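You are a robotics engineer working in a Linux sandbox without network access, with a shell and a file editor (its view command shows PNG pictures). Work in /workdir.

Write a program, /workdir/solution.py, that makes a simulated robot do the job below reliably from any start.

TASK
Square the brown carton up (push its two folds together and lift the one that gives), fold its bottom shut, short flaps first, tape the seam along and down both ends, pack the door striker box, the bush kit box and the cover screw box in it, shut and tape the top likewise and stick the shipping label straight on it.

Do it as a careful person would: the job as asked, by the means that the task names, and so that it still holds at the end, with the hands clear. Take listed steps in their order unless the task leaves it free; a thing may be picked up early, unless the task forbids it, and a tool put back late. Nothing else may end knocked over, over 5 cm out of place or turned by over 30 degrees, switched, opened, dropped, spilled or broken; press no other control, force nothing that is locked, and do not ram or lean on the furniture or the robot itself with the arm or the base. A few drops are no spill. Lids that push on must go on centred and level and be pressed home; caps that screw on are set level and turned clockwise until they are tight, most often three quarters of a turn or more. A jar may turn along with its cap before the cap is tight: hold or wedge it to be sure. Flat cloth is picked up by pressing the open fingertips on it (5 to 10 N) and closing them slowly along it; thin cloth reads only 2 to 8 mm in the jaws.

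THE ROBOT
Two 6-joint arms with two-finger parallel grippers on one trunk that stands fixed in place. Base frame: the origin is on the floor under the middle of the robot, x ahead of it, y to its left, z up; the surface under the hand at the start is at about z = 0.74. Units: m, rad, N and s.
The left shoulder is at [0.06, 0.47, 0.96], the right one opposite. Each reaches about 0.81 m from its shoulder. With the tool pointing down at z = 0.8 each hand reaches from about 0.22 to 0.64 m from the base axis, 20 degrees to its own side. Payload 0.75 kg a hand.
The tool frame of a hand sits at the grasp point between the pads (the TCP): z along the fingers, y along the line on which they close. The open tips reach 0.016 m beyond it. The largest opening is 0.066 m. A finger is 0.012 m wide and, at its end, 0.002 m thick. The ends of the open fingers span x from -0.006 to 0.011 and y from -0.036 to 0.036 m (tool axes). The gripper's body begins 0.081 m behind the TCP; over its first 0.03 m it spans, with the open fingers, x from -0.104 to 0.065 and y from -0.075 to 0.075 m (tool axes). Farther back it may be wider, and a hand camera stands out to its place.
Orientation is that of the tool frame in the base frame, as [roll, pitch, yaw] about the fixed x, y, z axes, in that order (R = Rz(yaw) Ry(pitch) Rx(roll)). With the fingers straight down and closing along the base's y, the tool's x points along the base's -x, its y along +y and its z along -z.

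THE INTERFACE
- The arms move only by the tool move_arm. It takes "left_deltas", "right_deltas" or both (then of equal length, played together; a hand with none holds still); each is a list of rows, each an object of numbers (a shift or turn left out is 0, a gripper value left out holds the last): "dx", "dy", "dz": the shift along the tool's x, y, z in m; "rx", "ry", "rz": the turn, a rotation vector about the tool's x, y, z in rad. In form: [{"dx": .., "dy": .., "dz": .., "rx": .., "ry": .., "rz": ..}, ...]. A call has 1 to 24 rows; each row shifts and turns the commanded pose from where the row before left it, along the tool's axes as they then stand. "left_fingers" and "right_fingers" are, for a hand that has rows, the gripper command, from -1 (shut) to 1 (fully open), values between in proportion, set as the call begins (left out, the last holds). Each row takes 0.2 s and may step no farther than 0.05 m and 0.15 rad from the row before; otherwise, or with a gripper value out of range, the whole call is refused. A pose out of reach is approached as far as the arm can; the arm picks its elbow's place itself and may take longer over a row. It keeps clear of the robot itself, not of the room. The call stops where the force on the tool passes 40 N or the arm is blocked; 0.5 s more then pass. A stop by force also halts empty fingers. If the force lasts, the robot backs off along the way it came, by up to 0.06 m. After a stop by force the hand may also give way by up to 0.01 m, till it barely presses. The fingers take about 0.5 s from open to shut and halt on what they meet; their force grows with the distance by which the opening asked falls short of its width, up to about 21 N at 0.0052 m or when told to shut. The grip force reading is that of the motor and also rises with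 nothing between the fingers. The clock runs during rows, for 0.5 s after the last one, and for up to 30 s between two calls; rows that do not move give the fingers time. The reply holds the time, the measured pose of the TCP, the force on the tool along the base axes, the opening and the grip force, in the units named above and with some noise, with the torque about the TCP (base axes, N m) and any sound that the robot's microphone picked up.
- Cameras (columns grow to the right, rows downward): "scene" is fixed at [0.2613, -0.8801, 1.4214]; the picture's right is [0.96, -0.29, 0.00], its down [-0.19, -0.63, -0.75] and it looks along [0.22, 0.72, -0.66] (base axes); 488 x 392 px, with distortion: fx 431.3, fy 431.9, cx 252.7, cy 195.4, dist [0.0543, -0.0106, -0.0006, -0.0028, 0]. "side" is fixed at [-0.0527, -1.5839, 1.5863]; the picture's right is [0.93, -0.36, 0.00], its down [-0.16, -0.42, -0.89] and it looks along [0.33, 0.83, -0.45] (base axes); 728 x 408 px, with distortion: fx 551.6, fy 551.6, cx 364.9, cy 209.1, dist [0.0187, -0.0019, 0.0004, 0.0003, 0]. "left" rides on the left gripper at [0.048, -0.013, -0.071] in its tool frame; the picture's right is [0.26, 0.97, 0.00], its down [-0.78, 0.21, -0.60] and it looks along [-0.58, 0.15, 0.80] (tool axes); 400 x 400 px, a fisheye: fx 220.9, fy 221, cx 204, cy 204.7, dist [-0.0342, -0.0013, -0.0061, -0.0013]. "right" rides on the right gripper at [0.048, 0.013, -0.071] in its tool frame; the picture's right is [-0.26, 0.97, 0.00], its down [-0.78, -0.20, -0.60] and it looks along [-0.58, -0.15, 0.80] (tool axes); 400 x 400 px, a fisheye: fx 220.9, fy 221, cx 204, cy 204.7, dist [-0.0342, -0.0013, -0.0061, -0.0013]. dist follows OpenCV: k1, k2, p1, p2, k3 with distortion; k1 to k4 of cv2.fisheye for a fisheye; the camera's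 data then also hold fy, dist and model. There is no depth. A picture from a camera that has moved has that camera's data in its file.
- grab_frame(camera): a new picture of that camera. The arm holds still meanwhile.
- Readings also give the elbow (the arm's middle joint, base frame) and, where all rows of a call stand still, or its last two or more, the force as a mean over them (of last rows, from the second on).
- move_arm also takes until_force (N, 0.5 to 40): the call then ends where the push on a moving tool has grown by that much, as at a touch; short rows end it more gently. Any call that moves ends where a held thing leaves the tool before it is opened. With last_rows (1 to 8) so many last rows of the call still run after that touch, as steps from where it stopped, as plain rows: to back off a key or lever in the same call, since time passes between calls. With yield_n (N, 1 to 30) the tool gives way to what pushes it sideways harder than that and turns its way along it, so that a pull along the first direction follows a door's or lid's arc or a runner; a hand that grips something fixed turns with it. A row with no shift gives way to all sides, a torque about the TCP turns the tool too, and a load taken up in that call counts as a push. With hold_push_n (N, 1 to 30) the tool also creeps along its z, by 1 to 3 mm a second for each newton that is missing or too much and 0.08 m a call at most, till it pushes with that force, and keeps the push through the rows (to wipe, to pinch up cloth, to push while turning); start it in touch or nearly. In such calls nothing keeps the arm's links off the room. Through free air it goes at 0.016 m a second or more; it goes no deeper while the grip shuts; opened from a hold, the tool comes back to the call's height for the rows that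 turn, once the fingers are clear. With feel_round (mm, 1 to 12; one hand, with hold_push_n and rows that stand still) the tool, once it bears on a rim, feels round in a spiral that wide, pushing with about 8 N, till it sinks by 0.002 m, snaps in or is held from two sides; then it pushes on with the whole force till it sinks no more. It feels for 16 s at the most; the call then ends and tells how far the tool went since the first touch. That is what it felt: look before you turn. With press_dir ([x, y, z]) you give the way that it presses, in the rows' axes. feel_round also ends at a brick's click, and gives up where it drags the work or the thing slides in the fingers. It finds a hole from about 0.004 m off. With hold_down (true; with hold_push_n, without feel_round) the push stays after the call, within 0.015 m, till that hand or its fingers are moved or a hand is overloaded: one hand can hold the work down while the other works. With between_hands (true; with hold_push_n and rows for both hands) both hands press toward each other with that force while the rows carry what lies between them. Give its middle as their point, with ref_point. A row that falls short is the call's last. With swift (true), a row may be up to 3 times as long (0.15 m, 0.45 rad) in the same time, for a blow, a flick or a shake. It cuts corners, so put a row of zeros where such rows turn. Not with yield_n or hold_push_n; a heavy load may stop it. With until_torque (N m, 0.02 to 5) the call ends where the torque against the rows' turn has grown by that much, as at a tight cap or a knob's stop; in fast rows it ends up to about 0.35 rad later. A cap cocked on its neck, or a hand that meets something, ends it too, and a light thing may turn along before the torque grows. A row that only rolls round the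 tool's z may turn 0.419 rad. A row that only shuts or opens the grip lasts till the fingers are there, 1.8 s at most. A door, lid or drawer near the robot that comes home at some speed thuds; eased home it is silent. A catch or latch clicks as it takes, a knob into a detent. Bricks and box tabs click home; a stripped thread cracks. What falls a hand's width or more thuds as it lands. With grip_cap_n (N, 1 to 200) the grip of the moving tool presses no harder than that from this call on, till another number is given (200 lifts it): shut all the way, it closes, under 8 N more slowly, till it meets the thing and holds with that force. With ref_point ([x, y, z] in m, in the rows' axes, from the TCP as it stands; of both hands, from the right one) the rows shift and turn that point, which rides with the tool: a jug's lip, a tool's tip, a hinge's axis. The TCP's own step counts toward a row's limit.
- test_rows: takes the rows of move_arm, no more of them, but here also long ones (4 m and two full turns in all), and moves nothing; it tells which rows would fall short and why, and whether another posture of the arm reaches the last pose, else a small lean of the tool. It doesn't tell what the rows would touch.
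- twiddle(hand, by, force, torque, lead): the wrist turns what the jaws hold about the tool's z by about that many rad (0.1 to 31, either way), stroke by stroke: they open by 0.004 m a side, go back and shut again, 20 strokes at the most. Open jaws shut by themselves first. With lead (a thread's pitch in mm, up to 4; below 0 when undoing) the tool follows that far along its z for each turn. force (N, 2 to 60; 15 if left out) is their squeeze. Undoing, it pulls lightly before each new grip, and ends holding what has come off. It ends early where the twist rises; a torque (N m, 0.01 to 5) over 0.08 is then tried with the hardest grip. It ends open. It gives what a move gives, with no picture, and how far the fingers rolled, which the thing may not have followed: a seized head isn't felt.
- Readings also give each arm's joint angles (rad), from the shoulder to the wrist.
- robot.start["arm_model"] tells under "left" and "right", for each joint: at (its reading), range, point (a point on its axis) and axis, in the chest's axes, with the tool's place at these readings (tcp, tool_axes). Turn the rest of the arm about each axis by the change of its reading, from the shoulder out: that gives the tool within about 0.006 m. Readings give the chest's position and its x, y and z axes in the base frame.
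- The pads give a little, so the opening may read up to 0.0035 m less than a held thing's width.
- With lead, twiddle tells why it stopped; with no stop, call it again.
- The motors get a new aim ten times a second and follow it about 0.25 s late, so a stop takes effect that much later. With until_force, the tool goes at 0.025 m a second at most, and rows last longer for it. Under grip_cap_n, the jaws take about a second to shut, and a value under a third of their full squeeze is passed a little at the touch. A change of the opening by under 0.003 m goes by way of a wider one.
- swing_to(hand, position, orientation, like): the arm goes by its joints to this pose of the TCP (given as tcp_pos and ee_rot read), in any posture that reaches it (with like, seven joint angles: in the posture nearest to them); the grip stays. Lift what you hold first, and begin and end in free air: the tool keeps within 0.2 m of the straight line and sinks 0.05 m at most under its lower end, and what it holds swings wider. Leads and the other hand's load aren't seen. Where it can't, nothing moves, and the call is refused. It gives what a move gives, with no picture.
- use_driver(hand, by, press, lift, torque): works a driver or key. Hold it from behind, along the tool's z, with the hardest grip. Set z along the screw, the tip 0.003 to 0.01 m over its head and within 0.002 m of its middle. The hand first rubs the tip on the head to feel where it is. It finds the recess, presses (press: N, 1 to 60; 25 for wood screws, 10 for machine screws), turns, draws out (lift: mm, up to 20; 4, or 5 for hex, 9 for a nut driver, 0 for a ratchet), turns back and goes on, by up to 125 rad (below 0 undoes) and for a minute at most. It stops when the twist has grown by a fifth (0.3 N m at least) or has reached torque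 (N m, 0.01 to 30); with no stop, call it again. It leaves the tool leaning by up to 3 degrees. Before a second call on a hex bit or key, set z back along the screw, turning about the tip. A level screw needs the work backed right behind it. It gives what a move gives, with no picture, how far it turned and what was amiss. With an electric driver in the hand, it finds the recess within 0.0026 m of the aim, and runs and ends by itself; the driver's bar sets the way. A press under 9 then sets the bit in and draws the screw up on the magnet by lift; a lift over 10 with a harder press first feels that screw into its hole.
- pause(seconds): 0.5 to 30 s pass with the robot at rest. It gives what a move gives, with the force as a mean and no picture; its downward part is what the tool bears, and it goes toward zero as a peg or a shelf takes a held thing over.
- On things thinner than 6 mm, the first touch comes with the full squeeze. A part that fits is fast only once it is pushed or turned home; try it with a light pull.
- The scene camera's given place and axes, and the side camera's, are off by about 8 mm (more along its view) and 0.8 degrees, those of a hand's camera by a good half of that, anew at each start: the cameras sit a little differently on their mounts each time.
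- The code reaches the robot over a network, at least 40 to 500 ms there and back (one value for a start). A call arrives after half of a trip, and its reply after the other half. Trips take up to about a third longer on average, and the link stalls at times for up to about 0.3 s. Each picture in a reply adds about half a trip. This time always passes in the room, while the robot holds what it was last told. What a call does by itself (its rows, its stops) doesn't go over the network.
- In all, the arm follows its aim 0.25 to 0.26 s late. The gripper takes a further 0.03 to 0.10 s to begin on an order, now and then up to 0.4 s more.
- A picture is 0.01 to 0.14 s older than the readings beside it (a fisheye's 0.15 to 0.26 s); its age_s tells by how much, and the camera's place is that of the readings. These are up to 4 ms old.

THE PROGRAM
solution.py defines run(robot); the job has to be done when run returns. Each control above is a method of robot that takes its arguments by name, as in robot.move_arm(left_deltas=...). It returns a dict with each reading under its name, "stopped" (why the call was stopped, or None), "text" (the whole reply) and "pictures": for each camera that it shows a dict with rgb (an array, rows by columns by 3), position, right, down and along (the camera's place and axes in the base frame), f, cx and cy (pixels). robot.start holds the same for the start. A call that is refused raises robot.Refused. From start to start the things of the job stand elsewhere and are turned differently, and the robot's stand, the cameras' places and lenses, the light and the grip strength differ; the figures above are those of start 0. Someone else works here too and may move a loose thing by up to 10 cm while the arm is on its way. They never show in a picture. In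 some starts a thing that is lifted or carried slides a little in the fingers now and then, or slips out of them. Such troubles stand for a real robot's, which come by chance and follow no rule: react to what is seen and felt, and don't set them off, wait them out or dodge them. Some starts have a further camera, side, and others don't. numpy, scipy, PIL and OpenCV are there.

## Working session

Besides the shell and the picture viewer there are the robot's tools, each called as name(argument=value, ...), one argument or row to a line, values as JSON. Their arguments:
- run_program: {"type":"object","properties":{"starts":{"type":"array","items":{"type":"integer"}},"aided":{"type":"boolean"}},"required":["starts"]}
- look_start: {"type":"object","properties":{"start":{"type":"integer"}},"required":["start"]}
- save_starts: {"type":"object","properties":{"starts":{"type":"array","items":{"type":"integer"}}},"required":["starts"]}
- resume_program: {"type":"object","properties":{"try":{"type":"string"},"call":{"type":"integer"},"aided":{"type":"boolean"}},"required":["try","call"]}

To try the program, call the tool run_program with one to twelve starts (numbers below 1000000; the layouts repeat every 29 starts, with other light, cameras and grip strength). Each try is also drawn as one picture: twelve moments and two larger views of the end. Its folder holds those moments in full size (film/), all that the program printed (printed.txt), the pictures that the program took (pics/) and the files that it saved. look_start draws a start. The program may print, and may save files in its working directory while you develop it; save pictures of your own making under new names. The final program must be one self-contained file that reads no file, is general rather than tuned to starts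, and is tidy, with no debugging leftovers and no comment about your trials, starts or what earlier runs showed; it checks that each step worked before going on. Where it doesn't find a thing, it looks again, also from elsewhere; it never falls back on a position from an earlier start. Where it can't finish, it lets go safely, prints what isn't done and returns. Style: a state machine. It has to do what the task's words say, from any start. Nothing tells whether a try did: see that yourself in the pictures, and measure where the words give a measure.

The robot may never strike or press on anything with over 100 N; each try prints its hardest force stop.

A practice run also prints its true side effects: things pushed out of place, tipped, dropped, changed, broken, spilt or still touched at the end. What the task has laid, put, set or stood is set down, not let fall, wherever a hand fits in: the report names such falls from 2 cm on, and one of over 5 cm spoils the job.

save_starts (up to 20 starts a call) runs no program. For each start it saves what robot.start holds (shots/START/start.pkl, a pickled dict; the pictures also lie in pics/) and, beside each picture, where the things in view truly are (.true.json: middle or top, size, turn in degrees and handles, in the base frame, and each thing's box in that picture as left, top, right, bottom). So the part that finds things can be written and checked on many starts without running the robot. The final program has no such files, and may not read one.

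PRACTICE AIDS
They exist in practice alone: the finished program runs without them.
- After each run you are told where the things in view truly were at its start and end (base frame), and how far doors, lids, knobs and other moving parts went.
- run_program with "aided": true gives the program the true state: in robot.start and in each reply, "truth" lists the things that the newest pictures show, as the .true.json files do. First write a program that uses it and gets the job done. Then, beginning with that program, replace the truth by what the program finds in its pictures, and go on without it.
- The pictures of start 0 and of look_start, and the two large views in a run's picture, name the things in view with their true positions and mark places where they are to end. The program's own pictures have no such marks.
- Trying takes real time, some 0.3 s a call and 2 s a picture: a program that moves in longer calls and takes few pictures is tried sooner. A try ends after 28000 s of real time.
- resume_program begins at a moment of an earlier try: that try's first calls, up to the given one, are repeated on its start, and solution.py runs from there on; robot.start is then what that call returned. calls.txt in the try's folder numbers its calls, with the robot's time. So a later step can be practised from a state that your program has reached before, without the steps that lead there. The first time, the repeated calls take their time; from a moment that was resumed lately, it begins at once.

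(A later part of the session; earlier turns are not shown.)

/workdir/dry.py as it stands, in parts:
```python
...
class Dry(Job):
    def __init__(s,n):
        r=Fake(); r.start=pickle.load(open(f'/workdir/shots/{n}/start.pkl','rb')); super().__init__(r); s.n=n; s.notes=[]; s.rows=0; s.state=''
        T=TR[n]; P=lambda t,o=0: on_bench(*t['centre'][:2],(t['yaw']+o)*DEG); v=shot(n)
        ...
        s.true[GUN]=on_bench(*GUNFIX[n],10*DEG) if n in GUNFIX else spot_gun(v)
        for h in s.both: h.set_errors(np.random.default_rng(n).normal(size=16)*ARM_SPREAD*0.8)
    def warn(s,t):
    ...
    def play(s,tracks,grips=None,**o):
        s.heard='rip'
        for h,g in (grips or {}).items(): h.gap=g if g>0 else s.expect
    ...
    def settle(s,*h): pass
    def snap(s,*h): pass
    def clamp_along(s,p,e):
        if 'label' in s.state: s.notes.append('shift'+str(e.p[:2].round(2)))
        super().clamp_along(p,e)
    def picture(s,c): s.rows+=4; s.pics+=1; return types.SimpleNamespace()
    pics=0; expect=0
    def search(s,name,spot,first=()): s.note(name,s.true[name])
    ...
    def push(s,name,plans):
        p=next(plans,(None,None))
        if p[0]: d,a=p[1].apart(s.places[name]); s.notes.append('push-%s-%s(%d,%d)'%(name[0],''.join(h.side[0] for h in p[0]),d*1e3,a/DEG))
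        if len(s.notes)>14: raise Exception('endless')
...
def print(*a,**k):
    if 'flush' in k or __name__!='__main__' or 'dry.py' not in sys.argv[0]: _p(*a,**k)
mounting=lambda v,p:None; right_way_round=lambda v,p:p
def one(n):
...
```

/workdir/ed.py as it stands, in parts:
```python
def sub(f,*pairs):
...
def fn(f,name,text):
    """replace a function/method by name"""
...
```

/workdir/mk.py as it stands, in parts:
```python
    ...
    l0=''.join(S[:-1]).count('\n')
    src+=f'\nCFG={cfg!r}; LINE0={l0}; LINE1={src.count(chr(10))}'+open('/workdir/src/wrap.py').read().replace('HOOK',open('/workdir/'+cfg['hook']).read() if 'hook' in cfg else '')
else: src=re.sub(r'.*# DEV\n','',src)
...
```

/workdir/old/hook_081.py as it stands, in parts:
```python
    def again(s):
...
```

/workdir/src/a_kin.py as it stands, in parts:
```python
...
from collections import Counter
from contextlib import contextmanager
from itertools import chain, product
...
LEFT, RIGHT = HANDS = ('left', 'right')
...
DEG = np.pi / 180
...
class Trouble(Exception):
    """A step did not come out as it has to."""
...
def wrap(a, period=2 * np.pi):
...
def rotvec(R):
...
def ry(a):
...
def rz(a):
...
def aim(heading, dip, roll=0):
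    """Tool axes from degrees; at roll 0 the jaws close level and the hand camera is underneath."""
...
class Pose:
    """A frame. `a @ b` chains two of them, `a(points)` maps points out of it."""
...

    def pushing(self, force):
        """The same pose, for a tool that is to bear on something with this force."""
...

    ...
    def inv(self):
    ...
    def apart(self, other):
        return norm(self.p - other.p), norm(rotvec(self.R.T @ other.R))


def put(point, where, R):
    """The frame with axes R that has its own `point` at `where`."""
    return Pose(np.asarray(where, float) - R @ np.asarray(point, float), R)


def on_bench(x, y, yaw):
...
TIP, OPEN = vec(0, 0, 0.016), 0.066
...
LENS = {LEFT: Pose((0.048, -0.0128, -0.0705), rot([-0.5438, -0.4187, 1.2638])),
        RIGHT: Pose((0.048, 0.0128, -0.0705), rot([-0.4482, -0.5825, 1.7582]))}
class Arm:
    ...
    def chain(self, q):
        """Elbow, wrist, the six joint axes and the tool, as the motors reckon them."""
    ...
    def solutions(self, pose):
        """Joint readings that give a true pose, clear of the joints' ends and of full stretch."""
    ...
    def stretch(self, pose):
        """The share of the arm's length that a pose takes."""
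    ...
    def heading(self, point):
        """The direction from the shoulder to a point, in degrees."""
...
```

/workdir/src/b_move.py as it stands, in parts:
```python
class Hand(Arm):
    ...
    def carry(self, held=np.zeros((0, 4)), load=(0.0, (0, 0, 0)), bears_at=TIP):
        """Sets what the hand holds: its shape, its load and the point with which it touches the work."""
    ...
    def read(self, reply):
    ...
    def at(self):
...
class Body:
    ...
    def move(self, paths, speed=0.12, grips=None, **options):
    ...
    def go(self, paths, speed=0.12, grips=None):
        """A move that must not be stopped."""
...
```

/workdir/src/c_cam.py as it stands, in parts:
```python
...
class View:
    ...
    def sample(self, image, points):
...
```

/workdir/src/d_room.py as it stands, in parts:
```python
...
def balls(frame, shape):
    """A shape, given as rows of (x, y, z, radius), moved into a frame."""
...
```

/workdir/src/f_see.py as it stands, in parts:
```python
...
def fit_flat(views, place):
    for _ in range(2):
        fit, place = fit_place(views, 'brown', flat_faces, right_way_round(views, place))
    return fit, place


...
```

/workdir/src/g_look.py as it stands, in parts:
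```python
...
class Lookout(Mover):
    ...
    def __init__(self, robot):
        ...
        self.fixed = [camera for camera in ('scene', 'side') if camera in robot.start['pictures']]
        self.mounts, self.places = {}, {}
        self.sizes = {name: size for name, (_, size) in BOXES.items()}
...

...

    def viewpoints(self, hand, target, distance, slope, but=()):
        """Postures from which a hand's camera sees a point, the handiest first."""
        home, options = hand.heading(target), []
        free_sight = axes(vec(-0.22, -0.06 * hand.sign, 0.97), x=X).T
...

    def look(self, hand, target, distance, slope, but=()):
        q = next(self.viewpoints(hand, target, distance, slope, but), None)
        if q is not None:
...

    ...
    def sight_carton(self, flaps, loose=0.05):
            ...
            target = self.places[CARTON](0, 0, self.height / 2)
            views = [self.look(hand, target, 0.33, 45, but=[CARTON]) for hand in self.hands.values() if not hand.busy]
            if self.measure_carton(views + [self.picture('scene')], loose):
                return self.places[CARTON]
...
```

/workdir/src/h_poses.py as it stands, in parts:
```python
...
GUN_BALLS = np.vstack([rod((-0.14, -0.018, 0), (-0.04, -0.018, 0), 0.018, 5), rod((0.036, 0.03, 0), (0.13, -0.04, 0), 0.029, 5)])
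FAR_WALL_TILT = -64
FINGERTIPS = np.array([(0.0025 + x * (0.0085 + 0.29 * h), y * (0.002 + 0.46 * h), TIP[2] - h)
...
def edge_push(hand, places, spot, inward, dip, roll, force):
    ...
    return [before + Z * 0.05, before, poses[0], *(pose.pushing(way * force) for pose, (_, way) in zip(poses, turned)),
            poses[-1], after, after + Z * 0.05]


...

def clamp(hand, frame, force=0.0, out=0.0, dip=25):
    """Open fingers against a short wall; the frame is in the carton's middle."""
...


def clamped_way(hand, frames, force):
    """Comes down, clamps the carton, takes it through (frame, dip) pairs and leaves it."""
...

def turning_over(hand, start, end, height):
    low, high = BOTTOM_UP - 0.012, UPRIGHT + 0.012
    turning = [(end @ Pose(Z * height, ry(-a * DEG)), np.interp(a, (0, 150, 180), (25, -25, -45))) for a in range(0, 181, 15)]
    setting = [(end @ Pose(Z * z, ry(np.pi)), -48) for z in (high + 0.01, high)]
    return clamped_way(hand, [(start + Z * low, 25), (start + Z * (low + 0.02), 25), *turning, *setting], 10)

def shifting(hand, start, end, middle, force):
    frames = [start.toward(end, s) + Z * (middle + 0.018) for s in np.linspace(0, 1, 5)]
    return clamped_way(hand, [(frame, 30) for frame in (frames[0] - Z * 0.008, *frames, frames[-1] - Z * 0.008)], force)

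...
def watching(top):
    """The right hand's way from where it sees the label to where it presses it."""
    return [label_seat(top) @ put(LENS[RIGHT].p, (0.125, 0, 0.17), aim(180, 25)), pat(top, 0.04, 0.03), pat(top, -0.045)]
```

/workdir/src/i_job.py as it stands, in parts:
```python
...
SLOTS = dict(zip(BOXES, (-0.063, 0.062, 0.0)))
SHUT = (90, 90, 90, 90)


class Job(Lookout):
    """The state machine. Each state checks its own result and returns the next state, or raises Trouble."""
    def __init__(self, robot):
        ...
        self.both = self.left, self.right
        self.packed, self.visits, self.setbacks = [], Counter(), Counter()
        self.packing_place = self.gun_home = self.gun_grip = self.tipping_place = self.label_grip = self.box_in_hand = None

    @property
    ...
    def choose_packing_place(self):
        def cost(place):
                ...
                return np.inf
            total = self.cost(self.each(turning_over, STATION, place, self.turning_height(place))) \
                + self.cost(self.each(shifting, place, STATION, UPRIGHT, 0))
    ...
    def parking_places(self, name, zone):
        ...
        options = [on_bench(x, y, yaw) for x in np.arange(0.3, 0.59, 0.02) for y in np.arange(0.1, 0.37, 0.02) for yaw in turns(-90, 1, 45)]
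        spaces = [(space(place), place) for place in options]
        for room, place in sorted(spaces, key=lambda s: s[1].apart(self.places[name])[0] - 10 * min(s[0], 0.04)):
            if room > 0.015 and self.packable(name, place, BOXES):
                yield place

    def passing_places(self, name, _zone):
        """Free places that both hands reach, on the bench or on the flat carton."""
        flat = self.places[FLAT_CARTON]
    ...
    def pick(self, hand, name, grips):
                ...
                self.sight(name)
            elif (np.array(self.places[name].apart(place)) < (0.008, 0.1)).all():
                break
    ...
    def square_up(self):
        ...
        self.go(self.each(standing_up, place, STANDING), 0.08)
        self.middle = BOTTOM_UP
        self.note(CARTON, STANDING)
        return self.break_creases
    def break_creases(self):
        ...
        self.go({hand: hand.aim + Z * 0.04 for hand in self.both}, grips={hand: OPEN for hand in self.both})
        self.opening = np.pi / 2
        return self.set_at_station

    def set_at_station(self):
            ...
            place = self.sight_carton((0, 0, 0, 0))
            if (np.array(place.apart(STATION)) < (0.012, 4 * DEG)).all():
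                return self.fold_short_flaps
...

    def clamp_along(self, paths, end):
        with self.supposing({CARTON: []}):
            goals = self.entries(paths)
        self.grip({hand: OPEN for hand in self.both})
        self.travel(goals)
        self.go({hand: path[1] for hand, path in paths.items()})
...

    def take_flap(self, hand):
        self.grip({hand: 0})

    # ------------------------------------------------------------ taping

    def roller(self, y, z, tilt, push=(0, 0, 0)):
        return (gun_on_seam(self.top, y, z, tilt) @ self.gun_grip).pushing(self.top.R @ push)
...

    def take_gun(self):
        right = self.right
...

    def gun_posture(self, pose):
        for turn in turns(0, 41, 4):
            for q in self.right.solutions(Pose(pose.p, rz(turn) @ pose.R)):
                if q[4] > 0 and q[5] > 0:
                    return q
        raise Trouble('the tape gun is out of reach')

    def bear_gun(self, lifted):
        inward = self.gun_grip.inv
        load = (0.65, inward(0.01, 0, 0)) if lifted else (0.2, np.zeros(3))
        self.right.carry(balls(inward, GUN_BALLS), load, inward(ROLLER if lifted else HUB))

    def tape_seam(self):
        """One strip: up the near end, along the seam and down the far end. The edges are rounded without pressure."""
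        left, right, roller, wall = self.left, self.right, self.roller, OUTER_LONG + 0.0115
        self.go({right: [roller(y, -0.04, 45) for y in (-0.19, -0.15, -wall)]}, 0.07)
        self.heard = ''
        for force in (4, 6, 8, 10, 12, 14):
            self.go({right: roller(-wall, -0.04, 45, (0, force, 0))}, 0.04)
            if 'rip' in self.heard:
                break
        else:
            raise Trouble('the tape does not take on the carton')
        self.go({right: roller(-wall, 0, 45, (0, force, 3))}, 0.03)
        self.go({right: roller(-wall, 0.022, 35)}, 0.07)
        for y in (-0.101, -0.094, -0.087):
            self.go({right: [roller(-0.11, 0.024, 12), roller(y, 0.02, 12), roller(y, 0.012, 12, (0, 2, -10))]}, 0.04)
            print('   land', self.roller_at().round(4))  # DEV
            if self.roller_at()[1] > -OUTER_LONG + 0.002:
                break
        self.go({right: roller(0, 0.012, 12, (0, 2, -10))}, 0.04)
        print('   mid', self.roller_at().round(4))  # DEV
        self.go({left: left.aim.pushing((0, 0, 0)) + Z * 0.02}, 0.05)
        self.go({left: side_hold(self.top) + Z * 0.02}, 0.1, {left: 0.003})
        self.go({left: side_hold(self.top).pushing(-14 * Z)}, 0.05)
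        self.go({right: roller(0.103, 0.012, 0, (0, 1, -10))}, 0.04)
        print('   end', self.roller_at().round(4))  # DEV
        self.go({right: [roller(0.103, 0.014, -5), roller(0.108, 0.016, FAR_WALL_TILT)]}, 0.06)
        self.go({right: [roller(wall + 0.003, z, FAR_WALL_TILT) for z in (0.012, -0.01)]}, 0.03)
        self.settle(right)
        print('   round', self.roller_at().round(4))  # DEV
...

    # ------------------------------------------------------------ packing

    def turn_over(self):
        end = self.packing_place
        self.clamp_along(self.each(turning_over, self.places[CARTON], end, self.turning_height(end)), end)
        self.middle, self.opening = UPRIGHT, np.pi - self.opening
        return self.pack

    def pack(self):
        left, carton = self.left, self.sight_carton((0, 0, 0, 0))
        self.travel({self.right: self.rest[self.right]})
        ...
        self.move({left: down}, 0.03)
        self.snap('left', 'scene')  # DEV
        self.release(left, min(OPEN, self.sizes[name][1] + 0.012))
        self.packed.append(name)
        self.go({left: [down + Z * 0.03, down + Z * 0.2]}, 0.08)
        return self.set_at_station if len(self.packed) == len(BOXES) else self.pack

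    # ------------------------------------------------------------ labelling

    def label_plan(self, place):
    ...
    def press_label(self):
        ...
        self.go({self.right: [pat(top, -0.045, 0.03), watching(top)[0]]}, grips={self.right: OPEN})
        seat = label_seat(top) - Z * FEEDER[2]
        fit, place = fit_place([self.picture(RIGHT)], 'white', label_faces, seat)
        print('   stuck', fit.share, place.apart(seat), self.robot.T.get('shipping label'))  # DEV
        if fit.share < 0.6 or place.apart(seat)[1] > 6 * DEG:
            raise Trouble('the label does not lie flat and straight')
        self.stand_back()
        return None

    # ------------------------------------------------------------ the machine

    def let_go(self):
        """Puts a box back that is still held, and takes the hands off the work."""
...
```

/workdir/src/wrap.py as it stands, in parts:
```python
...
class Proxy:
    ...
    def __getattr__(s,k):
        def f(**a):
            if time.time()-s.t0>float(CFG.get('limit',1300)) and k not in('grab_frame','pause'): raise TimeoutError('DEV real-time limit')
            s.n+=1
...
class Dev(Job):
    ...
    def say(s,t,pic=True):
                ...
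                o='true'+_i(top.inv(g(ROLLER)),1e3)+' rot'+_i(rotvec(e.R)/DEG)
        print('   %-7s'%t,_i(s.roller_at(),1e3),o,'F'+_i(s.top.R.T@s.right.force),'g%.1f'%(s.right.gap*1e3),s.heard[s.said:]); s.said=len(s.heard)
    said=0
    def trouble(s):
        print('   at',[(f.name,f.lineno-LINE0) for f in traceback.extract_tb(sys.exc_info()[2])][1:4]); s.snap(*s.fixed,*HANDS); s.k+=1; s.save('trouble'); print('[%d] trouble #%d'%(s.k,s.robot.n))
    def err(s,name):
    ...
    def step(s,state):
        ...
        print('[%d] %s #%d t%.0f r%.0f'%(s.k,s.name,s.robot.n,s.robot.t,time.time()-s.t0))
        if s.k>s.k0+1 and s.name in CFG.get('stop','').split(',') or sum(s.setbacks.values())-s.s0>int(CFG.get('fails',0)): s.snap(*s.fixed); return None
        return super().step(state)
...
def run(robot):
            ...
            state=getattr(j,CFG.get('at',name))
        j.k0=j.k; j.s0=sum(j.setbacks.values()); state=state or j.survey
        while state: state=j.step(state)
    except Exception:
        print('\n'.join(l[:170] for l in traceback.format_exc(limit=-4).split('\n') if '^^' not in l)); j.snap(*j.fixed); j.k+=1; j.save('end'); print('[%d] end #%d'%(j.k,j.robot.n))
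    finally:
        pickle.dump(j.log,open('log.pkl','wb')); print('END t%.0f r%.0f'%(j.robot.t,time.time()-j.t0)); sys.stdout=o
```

```bash
cd /workdir && export OMP_NUM_THREADS=1 OPENBLAS_NUM_THREADS=1; cat > /tmp/l1.py <<'E'
exec(open('/workdir/src/lab.py').read())
ims=[]
for r in ('077_29','077_33','077_54'):
    V=[v for v in views(r,['right']) if v.log['state'] in('lay_label','press_label')]; v=V[1]; t=v.truth['shipping label']
    seat=on_bench(*t['centre'][:2],(t['yaw']+90)*DEG)+Z*(2*UPRIGHT-FEEDER[2])
    f,p=fit_place([v],'white',label_faces,seat); print(r,f.share,f.counts,p.apart(seat),f.values[3])
    if r=='077_29': ims+=[V[0].rgb,draw(v,label_faces(p),col=(255,0,0)),tint(v,'white')]
show(ims,3)
E
python3 /tmp/l1.py
```

```text
077_29 0.45 [9] (0.0021043392694530677, 0.001983814056328202) -5.172898980539927e-07
077_33 1.0 [20] (0.0012294726277729475, 0.018935579538893018) 5.175933142286313e-07
077_54 1.0 [39] (0.0034750938104425332, 0.004267812428796469) 3.15784676114501e-05
```

View /workdir/v/m.png

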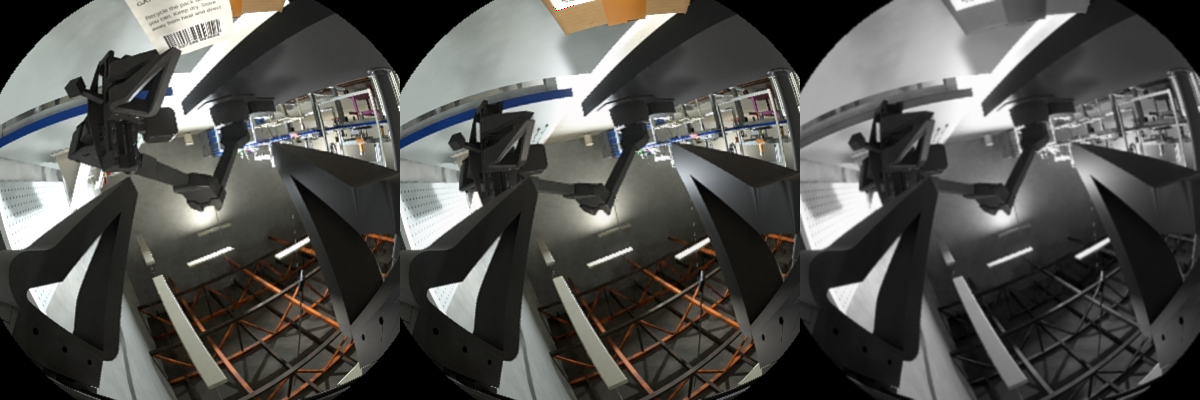

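```bash
cd /workdir && export OMP_NUM_THREADS=1 OPENBLAS_NUM_THREADS=1; python3 - <<'E'
from ed import *
import re
p='/workdir/src/i_job.py'; s=open(p).read()
a=s.index("    def take_gun(self):"); b=s.index("    # ------------------------------------------------------------ packing")
s=s[:a]+'''    def gun_posture(self, pose):
        for turn in turns(0, 41, 4):
            for q in self.right.solutions(Pose(pose.p, rz(turn) @ pose.R)):
                if q[4] > 0 and q[5] > 0:
                    return q
        raise Trouble('the tape gun is out of reach')

    def bear_gun(self, lifted):
        inward = self.gun_grip.inv
        load = (0.65, inward(0.01, 0, 0)) if lifted else (0.2, np.zeros(3))
        self.right.carry(balls(inward, GUN_BALLS), load, inward(ROLLER if lifted else HUB))
        self.gun_lifted = lifted

    def grip_gun(self):
        """Grips the lying gun by its handle after a last look from close by, and returns its frame."""
        right = self.right
        self.grip({right: OPEN})
        for _ in range(5):
            place = self.places[GUN]
            self.travel({right: self.gun_posture((place + Z * (GUN_HEIGHT + 0.09)) @ GUN_GRIP)})
            if not self.measure(GUN, [self.picture(RIGHT)]):
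                self.sight(GUN)
            elif self.places[GUN].near(place, 0.01, 10):
                break
        else:
            raise Trouble('the tape gun does not keep its place')
        gun = self.places[GUN] + Z * GUN_HEIGHT
        self.go({right: [gun @ GUN_GRIP + Z * 0.06, gun @ GUN_GRIP]}, 0.08, {right: 0.05})
        self.settle(right)
        self.grip({right: 0})
        if abs(right.gap - 0.02) > 0.005:
            raise Trouble('the fingers missed the tape gun')
        self.gun_grip, self.room[GUN] = GUN_GRIP + (gun.inv(right.at.p) - GUN_GRIP.p) * (1, 0, 1), []
        self.bear_gun(False)
        return gun

    def leave_gun(self, gun):
        self.release(self.right, 0.05)
        self.note(GUN, on_bench(*flat_values(gun)))
        self.go({self.right: self.right.aim + Z * 0.09}, grips={self.right: OPEN})
        if not self.measure(GUN, [self.picture(RIGHT)]):
            self.sight(GUN)

    def slide_gun(self, goal):
        """Slides the lying gun to or from its own place, where it turns about its hub."""
        turned = put(HUB, self.gun_home(HUB), self.tipping_place.R)
        self.go({self.right: [turned @ self.gun_grip, goal @ self.gun_grip]}, 0.08)
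        self.leave_gun(goal)

    def gun_lies_at(self, gun):
        return self.places[GUN].near(gun - Z * GUN_HEIGHT, 0.025, 12)

    def see_gun(self):
        """The gun's frame in the hand, as that hand's camera has it."""
        seen = gun_in_hand(self.picture(RIGHT), GUN_GRIP)
        if seen is None:
            raise Trouble('the tape gun sits askew in the fingers')
        return seen

    def allow_for_slip(self):
        self.gun_grip = (self.see_gun() @ self.gun_bias).inv
        self.bear_gun(True)

    def take_gun(self):
        """Slides the gun to where it can be tipped, grips it afresh and rolls it up onto its roll."""
        right = self.right
        if not self.left.busy:
            hold = side_hold(self.top)
            self.enter({self.left: [hold + Z * 0.05, hold]}, [CARTON], {self.left: 0.003})
            self.go({self.left: [hold, hold.pushing(-14 * Z)]}, 0.06)
        if not (self.gun_home and self.gun_lies_at(self.tipping_place)):
            gun = self.grip_gun()
            self.gun_home, self.tipping_place = self.gun_home or gun, self.choose_tipping_place()
            self.slide_gun(self.tipping_place)
        self.grip_gun()
        self.go({right: self.tipping_place @ self.gun_grip}, 0.05)
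        self.gun_bias = self.see_gun().inv @ self.gun_grip.inv
        self.say('grasp', 0)  # DEV
        with self.level_wrist():
            self.go({right: [tipped(self.tipping_place, a) @ self.gun_grip for a in range(10, 91, 10)]}, 0.08)
        self.bear_gun(True)
        self.go({right: [right.aim + Z * 0.03, self.roller(-0.19, -0.04, NEAR_TILT)]}, 0.07)
        self.allow_for_slip()
        self.say('up')  # DEV
        return self.tape_near_end

    def unrolls(self, path, speed=0.035):
        """Takes the roller along a path; True if tape is heard to come off the roll and does not tear."""
        self.heard = ''
        self.go({self.right: path}, speed)
        self.say('roll')  # DEV
        return 'rip' in self.heard and 'snap' not in self.heard

    def tape_near_end(self):
        for force in (4, 6, 8, 10, 12):
            if self.unrolls(self.roller(-ON_WALL, -0.04, NEAR_TILT, Y * force)):
                push = Y * max(force, 8 + self.strips) + Z
                self.unrolls([self.roller(-ON_WALL, z, NEAR_TILT, push) for z in (-0.04, 0)])
                return self.tape_seam
        raise Trouble('the tape does not take on the carton')

    def roll_to(self, y):
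        """Rolls along the seam at the height at which the roller was felt to bear."""
        _, start, level = self.roller_at()
        if not self.unrolls([self.roller(along, level, 0, Y - 8 * Z) for along in (start + 0.005, y)]):
            raise Trouble('the tape does not come off the roll')

    def tape_seam(self):
        """The roller rounds the edges without pressure. Half-way, the tape holds the flaps and the left hand makes way."""
        left, right, roller = self.left, self.right, self.roller
        self.go({right: [roller(-ON_WALL - 0.006, 0, NEAR_TILT), roller(-ON_WALL - 0.006, 0.026, 35), roller(-0.11, 0.028, 0)]}, 0.05)
        self.allow_for_slip()
        self.go({right: [roller(-0.093, 0.024, 0), roller(-0.093, 0.012, 0, Y - 6 * Z)]}, 0.04)
        self.say('land')  # DEV
        self.roll_to(0)
        if not self.flaps_stuck:
            self.go({left: left.aim.pushing() + Z * 0.02}, 0.05)
            self.go({left: side_hold(self.top) + Z * 0.02}, 0.1, {left: 0.003})
            self.go({left: side_hold(self.top).pushing(-14 * Z)}, 0.05)
            self.flaps_stuck = True
        self.roll_to(0.103)
        return self.tape_far_end

    def tape_far_end(self):
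        right, roller, beyond = self.right, self.roller, ON_WALL + 0.005
        self.go({right: [roller(0.103, 0.026, -5), roller(0.108, 0.028, FAR_TILT)]}, 0.06)
        self.go({right: roller(beyond, 0.026, FAR_TILT)}, 0.06)
        for force in np.arange(8.5, 13, 2) + self.strips:
            self.allow_for_slip()
            self.go({right: roller(beyond, -0.007, FAR_TILT)}, 0.04)
            self.settle(right)
            self.say('round')  # DEV
            if self.unrolls([roller(ON_WALL, z, FAR_TILT, -Y * f) for z, f in ((-0.007, 4), (-0.007, force), (-0.008, force), (-0.047, force))]):
                return self.cut_tape
            self.go({right: roller(beyond, -0.047, FAR_TILT)}, 0.04)
        raise Trouble('the tape does not take on the far end')

    def cut_tape(self):
        """Tips the blade onto the tape; failing that, draws the tape over it."""
        self.heard = ''
        for y, tilt, force in ((ON_WALL, -38, 5), (ON_WALL + 0.005, -33, 8), (0.15, -35, 0), (0.18, -35, 0), (0.22, -35, 0)):
            self.go({self.right: self.roller(y, -0.046, tilt, -Y * force)}, 0.05)
            if 'snap' in self.heard:
                return self.lay_gun_down
        raise Trouble('the tape was not heard to part')

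    def lay_gun_down(self):
        right, lying, roller = self.right, self.tipping_place, self.roller
        _, y, z = self.roller_at()
        clear = np.sign(y) * 0.025 * (z < 0)
        away = roller(np.clip(y + clear, -0.2, 0.15), 0.045, np.interp(y, (-ON_WALL, ON_WALL), (NEAR_TILT, -15)))
        self.go({right: [right.aim.pushing() + self.top.R @ Y * clear, away, roller(-0.2, 0.045, NEAR_TILT)]}, 0.1)
        with suppress(Trouble):
            self.allow_for_slip()
        grip = self.gun_grip
        self.go({right: [tipped(lying, 90) @ grip + Z * 0.03, tipped(lying, 90) @ grip]}, 0.08)
        self.bear_gun(False)
        with self.level_wrist():
            self.go({right: [tipped(lying, a) @ grip for a in range(80, -1, -10)]}, 0.08)
        self.leave_gun(lying)
        return self.check_tape if self.flaps_stuck else self.take_gun

    def check_tape(self):
        self.go({self.left: self.left.aim.pushing() + Z * 0.05}, 0.06)
        self.grip({self.left: OPEN})
        self.sight_carton(SHUT)
        ends = [self.look(hand, self.top(0, -hand.sign * 0.08, -0.01), 0.22, 45, [CARTON], self.top.yaw / DEG + hand.sign * 90)
                for hand in self.both]
        contrast = tape_contrast(self.views + ends, self.top)
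        print('   contrast', *('%.0f' % (c * 100) for c in contrast))  # DEV
        if (contrast < 0.07).any() or np.isnan(contrast).mean() > 0.3:
            self.strips += 1
            raise Trouble('the tape has a gap')
        self.flaps_stuck, self.strips = False, 0
        self.achieve('tape the top' if self.packed else 'tape the bottom')
        return self.put_gun_back if self.packed else self.turn_over

    def put_gun_back(self):
        self.grip_gun()
        self.slide_gun(self.gun_home)
        if not self.gun_lies_at(self.gun_home):
            raise Trouble('the tape gun is not back in its place')
        self.achieve('put the tape gun back')
        return self.make_room_for_label

'''+s[b:]
a=s.index("    def let_go(self):")
s=s[:a]+'''    def achieve(self, goal):
        self.goals.remove(goal)
        self.visits.clear()
        self.setbacks.clear()

    def let_go(self, hands):
        """Puts a box back that is still held, and takes some hands off the work."""
        if self.box_in_hand and self.box_in_hand[0].gap > 0.02:
            self.set_down(*self.box_in_hand)
        self.move({hand: hand.aim.pushing() for hand in hands})
        for hand in hands:
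            self.release(hand, min(hand.gap + 0.02, OPEN))
        self.move({hand: hand.aim @ Pose(-Z * 0.045) + Z * 0.02 for hand in hands}, 0.05)
        self.grip({hand: OPEN for hand in hands})

    def recover(self):
        """Frees the hands, finds what was lost and chooses the state from which to try again."""
        failed = self.failed
        taping = failed in (self.take_gun, self.tape_near_end, self.tape_seam, self.tape_far_end, self.cut_tape, self.lay_gun_down)
        if self.gun_lifted and self.right.gap > 0.012:
            return self.lay_gun_down
        self.gun_lifted = False
        self.let_go([self.right] if taping else self.both)
        for name in (GUN, *BOXES):
            if self.room.get(name) == [] and name not in self.packed:
                self.sight(name)
        if taping or failed == self.check_tape:
            return self.take_gun
        if failed in (self.make_room, self.square_up):
            self.sight(FLAT_CARTON)
            return self.make_room
        if failed in (self.break_creases, self.fold_short_flaps, self.fold_long_flaps):
            return self.set_at_station
        return self.take_label if failed == self.lay_label else failed

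    def give_up(self):
        if self.gun_lifted:
            with suppress(Exception):
                self.lay_gun_down()
        with suppress(Exception):
            self.let_go(self.both)
            self.stand_back()

    def step(self, state):
        name = state.__name__
        self.visits[name] += 1
        if self.visits[name] > 16 or self.setbacks[name] > 3:
            return self.give_up
        try:
            return state()
        except Exception as trouble:
            print(f'{name}: {trouble}')
            self.trouble()  # DEV
            self.setbacks[name] += 1
            if state != self.recover:
                self.failed = state
            return self.recover

    def run(self):
        state = self.survey
        while state:
            state = self.step(state)
        print(f"Not done: {', '.join(self.goals)}." if self.goals else 'The job is done.')


def run(robot):
    Job(robot).run()
'''
s=s.replace('pushing((0, 0, 0))','pushing()')
open(p,'w').write(s)
sub('a','import contextmanager','import contextmanager, suppress','def pushing(self, force):','def pushing(self, force=(0, 0, 0)):',
'''rotvec(self.R.T @ other.R))


def put''','''rotvec(self.R.T @ other.R))

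    def near(self, other, distance, degrees):
        far, turn = self.apart(other)
        return far < distance and turn < degrees * DEG


def put''')
sub('h','FAR_WALL_TILT = -64',"NEAR_TILT, FAR_TILT, ON_WALL = 45, -64, OUTER_LONG + 0.0115         # of the gun and its roller at the ends",
"put(LENS[RIGHT].p, (0.125, 0, 0.17), aim(180, 25))","put(LENS[RIGHT].p, (0.15, 0, 0.2), aim(180, 58))")
sub('g',"def viewpoints(self, hand, target, distance, slope, but=()):","def viewpoints(self, hand, target, distance, slope, but=(), heading=None):",
"home, options = hand.heading(target), []","home, options = hand.heading(target) if heading is None else heading, []",
"""    def look(self, hand, target, distance, slope, but=()):
        q = next(self.viewpoints(hand, target, distance, slope, but), None)""","""    def look(self, hand, target, distance, slope, but=(), heading=None):
        q = next(self.viewpoints(hand, target, distance, slope, but, heading), None)""",
"""            views = [self.look(hand, target, 0.33, 45, but=[CARTON]) for hand in self.hands.values() if not hand.busy]
            if self.measure_carton(views + [self.picture('scene')], loose):""",
"""            self.views = [self.look(hand, target, 0.33, slope, but=[CARTON]) for hand in self.hands.values() if not hand.busy]
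            self.views.append(self.picture('scene'))
            if self.measure_carton(self.views, loose):""",
"""        for _ in range(2):
            self.flaps = np.array(flaps) * DEG""","""        for slope in (45, 60):
            self.flaps = np.array(flaps) * DEG""",
"self.mounts, self.places = {}, {}","self.mounts, self.places, self.views = {}, {}, []")
sub('i',"""        self.packing_place = self.gun_home = self.gun_grip = self.tipping_place = self.label_grip = self.box_in_hand = None
""","""        self.packing_place = self.label_grip = self.box_in_hand = self.failed = None
        self.gun_home = self.gun_grip = self.gun_bias = self.tipping_place = None
        self.gun_lifted, self.flaps_stuck, self.strips = False, False, 0
""","self.packed, self.visits, self.setbacks = [], Counter(), Counter()","self.goals, self.packed, self.visits, self.setbacks = list(GOALS), [], Counter(), Counter()",
"SHUT = (90, 90, 90, 90)\n","""SHUT = (90, 90, 90, 90)
GOALS = ('square the carton up', 'tape the bottom', *(f'pack the {name}' for name in BOXES), 'tape the top',
         'put the tape gun back', 'stick the label on')
""",
"elif (np.array(self.places[name].apart(place)) < (0.008, 0.1)).all():","elif self.places[name].near(place, 0.008, 6):",
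"if (np.array(place.apart(STATION)) < (0.012, 4 * DEG)).all():","if place.near(STATION, 0.012, 4):",
"""        self.opening = np.pi / 2
        return self.set_at_station""","""        self.achieve('square the carton up')
        return self.set_at_station""",
"        self.middle = BOTTOM_UP\n","        self.middle, self.opening = BOTTOM_UP, np.pi / 2\n",
"""        spaces = [(space(place), place) for place in options]
        for room, place in sorted(spaces, key=lambda s: s[1].apart(self.places[name])[0] - 10 * min(s[0], 0.04)):
            if room > 0.015 and self.packable(name, place, BOXES):
                yield place
""","""        spaces = [(space(place), place) for place in options]
        spaces.sort(key=lambda s: s[1].apart(self.places[name])[0] - 10 * min(s[0], 0.04))
        free = [place for room, place in spaces if room > 0.01]
        yield from (place for place in free if self.packable(name, place, BOXES))
        if self.room[name][0].distance(zone) < 0.008:
            yield from free
""",
"""    def clamp_along(self, paths, end):
        with self.supposing({CARTON: []}):
            goals = self.entries(paths)
        self.grip({hand: OPEN for hand in self.both})
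""","""    def clamp_along(self, paths, end, right_gap=OPEN):
        with self.supposing({CARTON: []}):
            goals = self.entries(paths)
        self.grip({self.left: OPEN, self.right: right_gap})
""",
"""        end = self.packing_place
        self.clamp_along(self.each(turning_over, self.places[CARTON], end, self.turning_height(end)), end)
""","""        \"\"\"One hand is open and one shut, so that the carton is borne at three points and cannot swing round.\"\"\"
        end = self.packing_place
        self.clamp_along(self.each(turning_over, self.places[CARTON], end, self.turning_height(end)), end, 0.003)
""",
"""    def take_flap(self, hand):
        self.grip({hand: 0})
""","""    def take_flap(self, hand):
        self.grip({hand: 0})
        print('   flap gap', hand.gap)  # DEV
        if not 0.001 < hand.gap < 0.008:
            raise Trouble('the fingers missed the flap')
""",
"""        self.snap('left', 'scene')  # DEV
        self.release(left, min(OPEN, self.sizes[name][1] + 0.012))
        self.packed.append(name)
        self.go({left: [down + Z * 0.03, down + Z * 0.2]}, 0.08)
""","""        self.release(left, min(OPEN, self.sizes[name][1] + 0.012))
        self.go({left: [down + Z * 0.03, down + Z * 0.2]}, 0.08)
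        if not self.lies_inside(name):
            raise Trouble(f'the {name} is not in the carton')
        self.packed.append(name)
        self.achieve(f'pack the {name}')
""",
"""    def pack(self):
""","""    def lies_inside(self, name):
        \"\"\"Whether the left hand's camera sees the colour of a box on the carton's floor.\"\"\"
        carton = self.places[CARTON]
        floor = carton(level_grid((-0.07, -0.105), (0.07, 0.105), 0.002, 0.035))
        looks = (self.look(self.left, carton.p, 0.33, slope, [CARTON]) for slope in (88, 75))
        for view in chain([self.picture(LEFT)], looks):
            print('   inside', view.sample(colour_mask(view, BOXES[name][0]), floor).sum())  # DEV
            if view.sample(colour_mask(view, BOXES[name][0]), floor).sum() > 40:
                return True
        return False

    def pack(self):
""",
"""        seat = label_seat(top) - Z * FEEDER[2]
        fit, place = fit_place([self.picture(RIGHT)], 'white', label_faces, seat)
""","""        view = self.picture(RIGHT)
        self.sight_carton(SHUT)
        seat = label_seat(self.top) - Z * FEEDER[2]
        fit, place = fit_place([view], 'white', label_faces, seat)
""",
"""        self.stand_back()
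        return None
""","""        self.stand_back()
        self.achieve('stick the label on')
        return None
""")
fn('h','clamped_way','''def clamped_way(hand, stages):
    """Comes down, clamps the carton, takes it through stages of (frame, force, dip) and leaves it."""
    (start, _, dip), (end, _, last_dip) = stages[0], stages[-1]
    return [clamp(hand, start, 0, dip, 0.05) + Z * 0.04, clamp(hand, start, 0, dip, 0.02), clamp(hand, start, 0, dip),
            *(clamp(hand, *stage) for stage in stages), clamp(hand, end, 0, last_dip),
            clamp(hand, end, 0, last_dip, 0.025), clamp(hand, end, 0, last_dip, 0.06) + Z * 0.05]''')
sub('h','def clamp(hand, frame, force=0.0, out=0.0, dip=25):','def clamp(hand, frame, force, dip, out=0.0):')
fn('h','turning_over','''def turning_over(hand, start, end, height):
    low, high = BOTTOM_UP - 0.012, UPRIGHT + 0.012
    turning = [(end @ Pose(Z * height, ry(-a * DEG)), 9, np.interp(a, (0, 150, 180), (25, -25, -45))) for a in range(0, 181, 15)]
    setting = [(end @ Pose(Z * (high + z), ry(np.pi)), force, -48) for z, force in ((0.012, 8), (0.002, 6))]
    return clamped_way(hand, [(start + Z * low, 9, 25), (start + Z * (low + 0.02), 9, 25), *turning, *setting])''')
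sub('h',"return clamped_way(hand, [(frame, 30) for frame in (frames[0] - Z * 0.008, *frames, frames[-1] - Z * 0.008)], force)",
"return clamped_way(hand, [(frame, force, 30) for frame in (frames[0] - Z * 0.008, *frames, frames[-1] - Z * 0.008)])",
"poses[-1], after, after + Z * 0.05]","poses[-1], after, after + Z * 0.07]")
sub('src/wrap.py',"raise TimeoutError('DEV real-time limit')","raise KeyboardInterrupt('DEV real-time limit')","    except Exception:\n        print('\\n'.join","    except BaseException:\n        print('\\n'.join",
"s.heard[s.said:]); s.said=len(s.heard)","s.heard*(t=='roll'))","    said=0\n","    nf=0\n","        print('   at',","        s.nf+=1; print('   at',type(sys.exc_info()[1]).__name__,",
"sum(s.setbacks.values())-s.s0>","s.nf>","j.s0=sum(j.setbacks.values());","j.nf=0;","print('END t%.0f r%.0f'%(j.robot.t,time.time()-j.t0))","print('END t%.0f r%.0f'%(j.robot.t,time.time()-j.t0),'left:',len(j.goals))")
sub('dry.py',"s.heard='rip'","s.heard='snap' if s.state=='cut_tape' else 'rip'",
"r.start=pickle.load(open(f'/workdir/shots/{n}/start.pkl','rb')); super().__init__(r); s.n=n;","seed=n; n%=29; r.start=pickle.load(open(f'/workdir/shots/{n}/start.pkl','rb')); super().__init__(r); s.n=n;",
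"np.random.default_rng(n).normal","np.random.default_rng(seed+1000*(h is s.left)).normal",
"    def snap(s,*h): pass\n","    def snap(s,*h): pass\n    def say(s,*h): pass\n    def see_gun(s): return GUN_GRIP.inv\n    def lies_inside(s,n): return True\n    def take_flap(s,h): s.grip({h:.003})\n",
"        p=next(plans,(None,None))\n","        p=next(plans,(None,None)); s.expect=0\n",
"mounting=lambda v,p:None;","tape_contrast=lambda v,t:np.ones(9); mounting=lambda v,p:None;")
E
time python3 dry.py 13 15 17 49 26 18 6 27 2>&1 | cut -c1-330
```

```text
13 FAIL turn_over TypeError('Dry.clamp_along() takes 3 positional arguments but 4 were given') ['self.clamp_along(self.each(turning_over, self.places[CARTON], end, sel'] park-ld, push-b-l(39,0), park-lb, push-f-lr(30,0) t429 p50 cpu17
15 FAIL turn_over TypeError('Dry.clamp_along() takes 3 positional arguments but 4 were given') ['self.clamp_along(self.each(turning_over, self.places[CARTON], end, sel'] park-ld, park-lc, park-rb, park-lb, push-f-lr(48,14), take_gun:r hits leaflet, lay_gun_down:r lean6 t437 p50 cpu31
17 FAIL turn_over TypeError('Dry.clamp_along() takes 3 positional arguments but 4 were given') ['self.clamp_along(self.each(turning_over, self.places[CARTON], end, sel'] park-lb, park-lc, push-f-lr(53,82), push-f-lr(6,30), take_gun:r hits leaflet t454 p50 cpu30
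49 FAIL turn_over TypeError('Dry.clamp_along() takes 3 positional arguments but 4 were given') ['self.clamp_along(self.each(turning_over, self.places[CARTON], end, sel'] park-lb, park-ld, push-f-lr(97,32) t417 p48 cpu15
26 FAIL make_room Trouble('the bush kit box cannot be put aside') ["raise Trouble(f'the {in_the_way[0]} cannot be put aside')"] park-ld, park-lc, push-b-l(40,0) t157 p25 cpu11
18 FAIL turn_over TypeError('Dry.clamp_along() takes 3 positional arguments but 4 were given') ['self.clamp_along(self.each(turning_over, self.places[CARTON], end, sel'] park-ld t379 p45 cpu11
6 FAIL turn_over TypeError('Dry.clamp_along() takes 3 positional arguments but 4 were given') ['self.clamp_along(self.each(turning_over, self.places[CARTON], end, sel'] park-ld, push-f-lr(31,0) t395 p47 cpu13
27 FAIL turn_over TypeError('Dry.clamp_along() takes 3 positional arguments but 4 were given') ['self.clamp_along(self.each(turning_over, self.places[CARTON], end, sel'] park-ld, park-rb, park-lb, push-f-lr(96,24) t440 p49 cpu11
real	1m12.517s
user	2m22.886s
sys	0m0.150s
```

```bash
cd /workdir && export OMP_NUM_THREADS=1 OPENBLAS_NUM_THREADS=1; python3 - <<'E'
from ed import *
sub('dry.py',"def clamp_along(s,p,e):","def clamp_along(s,p,e,*g):","super().clamp_along(p,e)","super().clamp_along(p,e,*g)")
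E
cat src/plan_view.py; python3 dry.py 13 15 17 49 18 6 2>&1 | cut -c1-330; python3 src/plan_view.py 15 17 26 13 >/dev/null
```

```text
exec(open('/workdir/dry.py').read().split("def one")[0])
def topview(j,room=None,k=260,extra=()):
    im=np.full((int(0.78*k),int(1.25*k),3),255,np.uint8)
    P=lambda p:np.int32(np.c_[(0.5-p[:,1])*k,(0.93-p[:,0])*k])
    col={FLAT_CARTON:(200,150,80),CARTON:(150,100,0),GUN:(255,120,0),'label':(60,60,60),'leaflet':(180,180,180),'door striker box':(0,0,255),'bush kit box':(255,0,0),'cover screw box':(0,160,0)}
    for n,bl in (room or j.room).items():
        for b in bl:
            if n in col: cv2.fillPoly(im,[P(b.frame(sheet((0,0,0),X*b.half[0],Y*b.half[1])))],col[n])
    cv2.polylines(im,[P(STATION(sheet((0,0,0),X*.078,Y*.113)))],1,(0,0,0)); cv2.polylines(im,[P(np.array([(.22,.42),(.22,-.75)]))],1,(0,0,0))
    for e in extra: cv2.polylines(im,[P(e)],1,(255,0,255))
    cv2.putText(im,str(j.n),(2,14),0,.5,(0,0,0)); im[:,-1]=0; im[-1]=0
    return im
if __name__=='__main__':
    ims=[]
    for n in range(29):
        j=Dry(n)
        for k in ('leaflet',*j.true): j.note(k,j.true[k])
        ims.append(topview(j,k=200))
    show(ims,5)
13 OK park-ld, push-b-l(39,0), park-lb, push-f-lr(30,0) t867 p88 cpu21
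15 FAIL turn_over Trouble('the work is out of reach') ['goals = self.entries(paths)'] park-ld, park-lc, park-rb, park-lb, push-f-lr(48,14), take_gun:r hits leaflet, lay_gun_down:r lean6 t437 p50 cpu30
17 OK park-lb, park-lc, push-f-lr(53,82), push-f-lr(6,30), take_gun:r hits leaflet, put_gun_back:r hits leaflet t870 p88 cpu33
49 OK park-lb, park-ld, push-f-lr(97,32) t849 p86 cpu18
18 OK park-ld t813 p83 cpu16
6 OK park-ld, push-f-lr(31,0) t822 p85 cpu18
```

View /workdir/v/m.png

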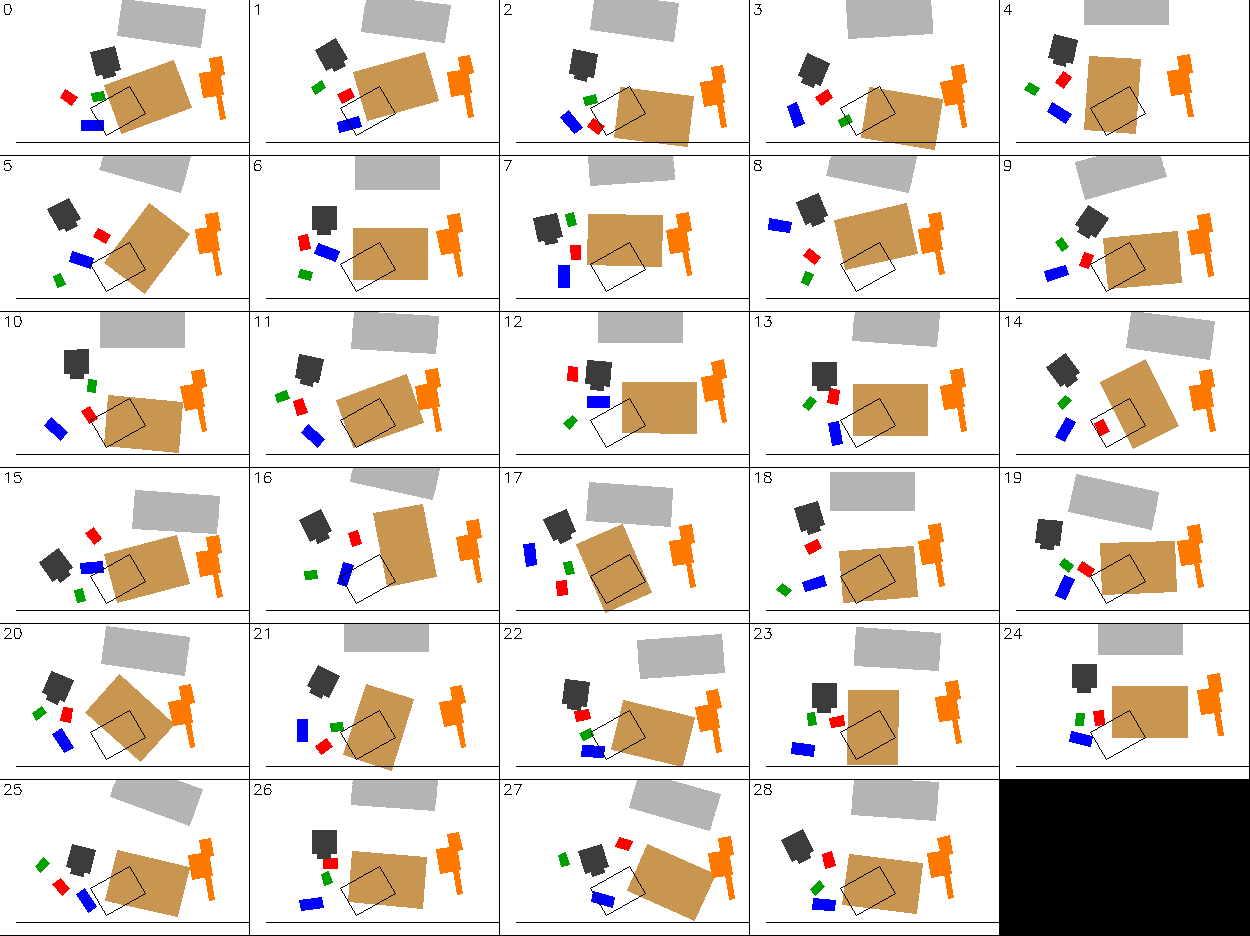

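```bash
cd /workdir && export OMP_NUM_THREADS=1 OPENBLAS_NUM_THREADS=1; cat > /tmp/p15.py <<'E'
exec(open('/workdir/dry.py').read().split("def one")[0])
for n in (15,27):
  j=Dry(n)
  for k in ('leaflet',*j.true): j.note(k,j.true[k])
  print(n,j.places['label'].p.round(2),round(j.places['label'].yaw/DEG),j.places['leaflet'].p.round(2),round(j.places['leaflet'].yaw/DEG),j.places[GUN].p.round(2))
  with j.supposing({name: [] for name in (FLAT_CARTON, *BOXES)}):
    for h in (-30,-15,0,15,30):
      o=[]
      for x,y in ((.34,-.12),(.34,-.09),(.34,-.06),(.34,-.03),(.31,-.06),(.31,-.03),(.37,-.09),(.37,-.06)):
        p=on_bench(x,y,h*DEG); c=0
        for name,yy in SLOTS.items():
            down=slot(p,j.sizes[name],packing_grips(j.sizes[name])[0],yy); c+=j.cost({j.left:[down+Z*.2,down]})+100*max(0,j.left.stretch(down+Z*.2)-.95)
        o.append('%3.0f/%3.0f/%3.0f/%3.0f'%(j.room.space(bulk(CARTON,p)[0])*1e3,j.cost(j.each(turning_over,STATION,p,j.turning_height(p))),j.cost(j.each(shifting,p,STATION,UPRIGHT,0)),c))
      print('%3d'%h,' '.join(o))
E
python3 /tmp/p15.py; STOP=tape_near_end python3 dry.py -v 15 17 | cut -c1-600
```

```text
15 [0.42 0.2  0.74] 36 [ 0.61 -0.37  0.74] -4 [ 0.43 -0.56  0.74]
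-30  21/inf/inf/inf  21/inf/inf/inf  21/inf/inf/  5  21/inf/inf/  1   5/inf/inf/  2   5/inf/inf/  1  51/inf/inf/inf  51/inf/inf/ 11
-15  40/inf/inf/inf  40/inf/inf/inf  40/inf/inf/ 10  40/inf/inf/  1  11/inf/inf/  4  11/inf/inf/  1  70/inf/inf/inf  70/inf/inf/inf
  0  67/  9/  3/inf  67/inf/  4/inf  67/  9/inf/inf  56/  9/inf/  3  37/  7/  3/ 11  37/  7/  4/  1  97/inf/inf/inf  85/inf/inf/inf
 15  40/  7/  2/inf  40/  7/  2/inf  40/  6/  3/inf  40/  6/  3/ 10  11/  8/inf/inf  11/  8/inf/  5  70/  6/  2/inf  70/  7/  2/inf
 30  21/inf/inf/inf  21/inf/inf/inf  21/inf/inf/inf  21/inf/inf/inf   5/inf/inf/inf   5/inf/inf/inf  51/inf/  2/inf  51/inf/  2/inf
27 [0.5  0.02 0.74] 17 [ 0.73 -0.35  0.74] -16 [ 0.48 -0.62  0.74]
-30  21/inf/inf/inf   7/inf/inf/inf  -6/inf/inf/  4 -13/inf/inf/  1   5/inf/inf/  1   5/inf/inf/  1  -2/inf/inf/inf -11/inf/inf/ 11
-15  21/  9/inf/inf  13/  9/  4/inf   4/ 10/  4/  9   8/ 10/  4/  1  11/ 11/inf/  4  11/ 11/inf/  1 -14/inf/inf/inf -15/ 11/inf/inf
  0  40/  8/  3/inf  31/  9/  3/inf  28/  9/  3/inf  30/  8/  3/  3  37/  8/  3/ 10  37/  9/  3/  1   2/  9/  3/inf  -1/ 10/  3/inf
 15  40/  8/  3/inf  40/  8/  3/inf  40/  7/  3/inf  40/  7/  3/  9  11/  8/inf/inf  11/  8/inf/  4  29/  7/  3/inf  21/  7/  3/inf
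 30  21/inf/inf/inf  21/inf/inf/inf  21/inf/inf/inf  21/inf/inf/inf   5/inf/inf/inf   5/inf/inf/inf  38/inf/  2/inf  22/inf/  3/inf
15 OK park-ld, park-lc, park-rb, park-lb, push-f-lr(48,14), take_gun:r hits leaflet[ 0.41 -0.6   0.76]32 t369 p44 cpu27
17 OK park-lb, park-lc, push-f-lr(53,82), push-f-lr(6,30), take_gun:r hits leaflet[ 0.48 -0.47  0.76]32, take_gun:r hits leaflet[ 0.5  -0.48  0.76]32 t386 p44 cpu26
```

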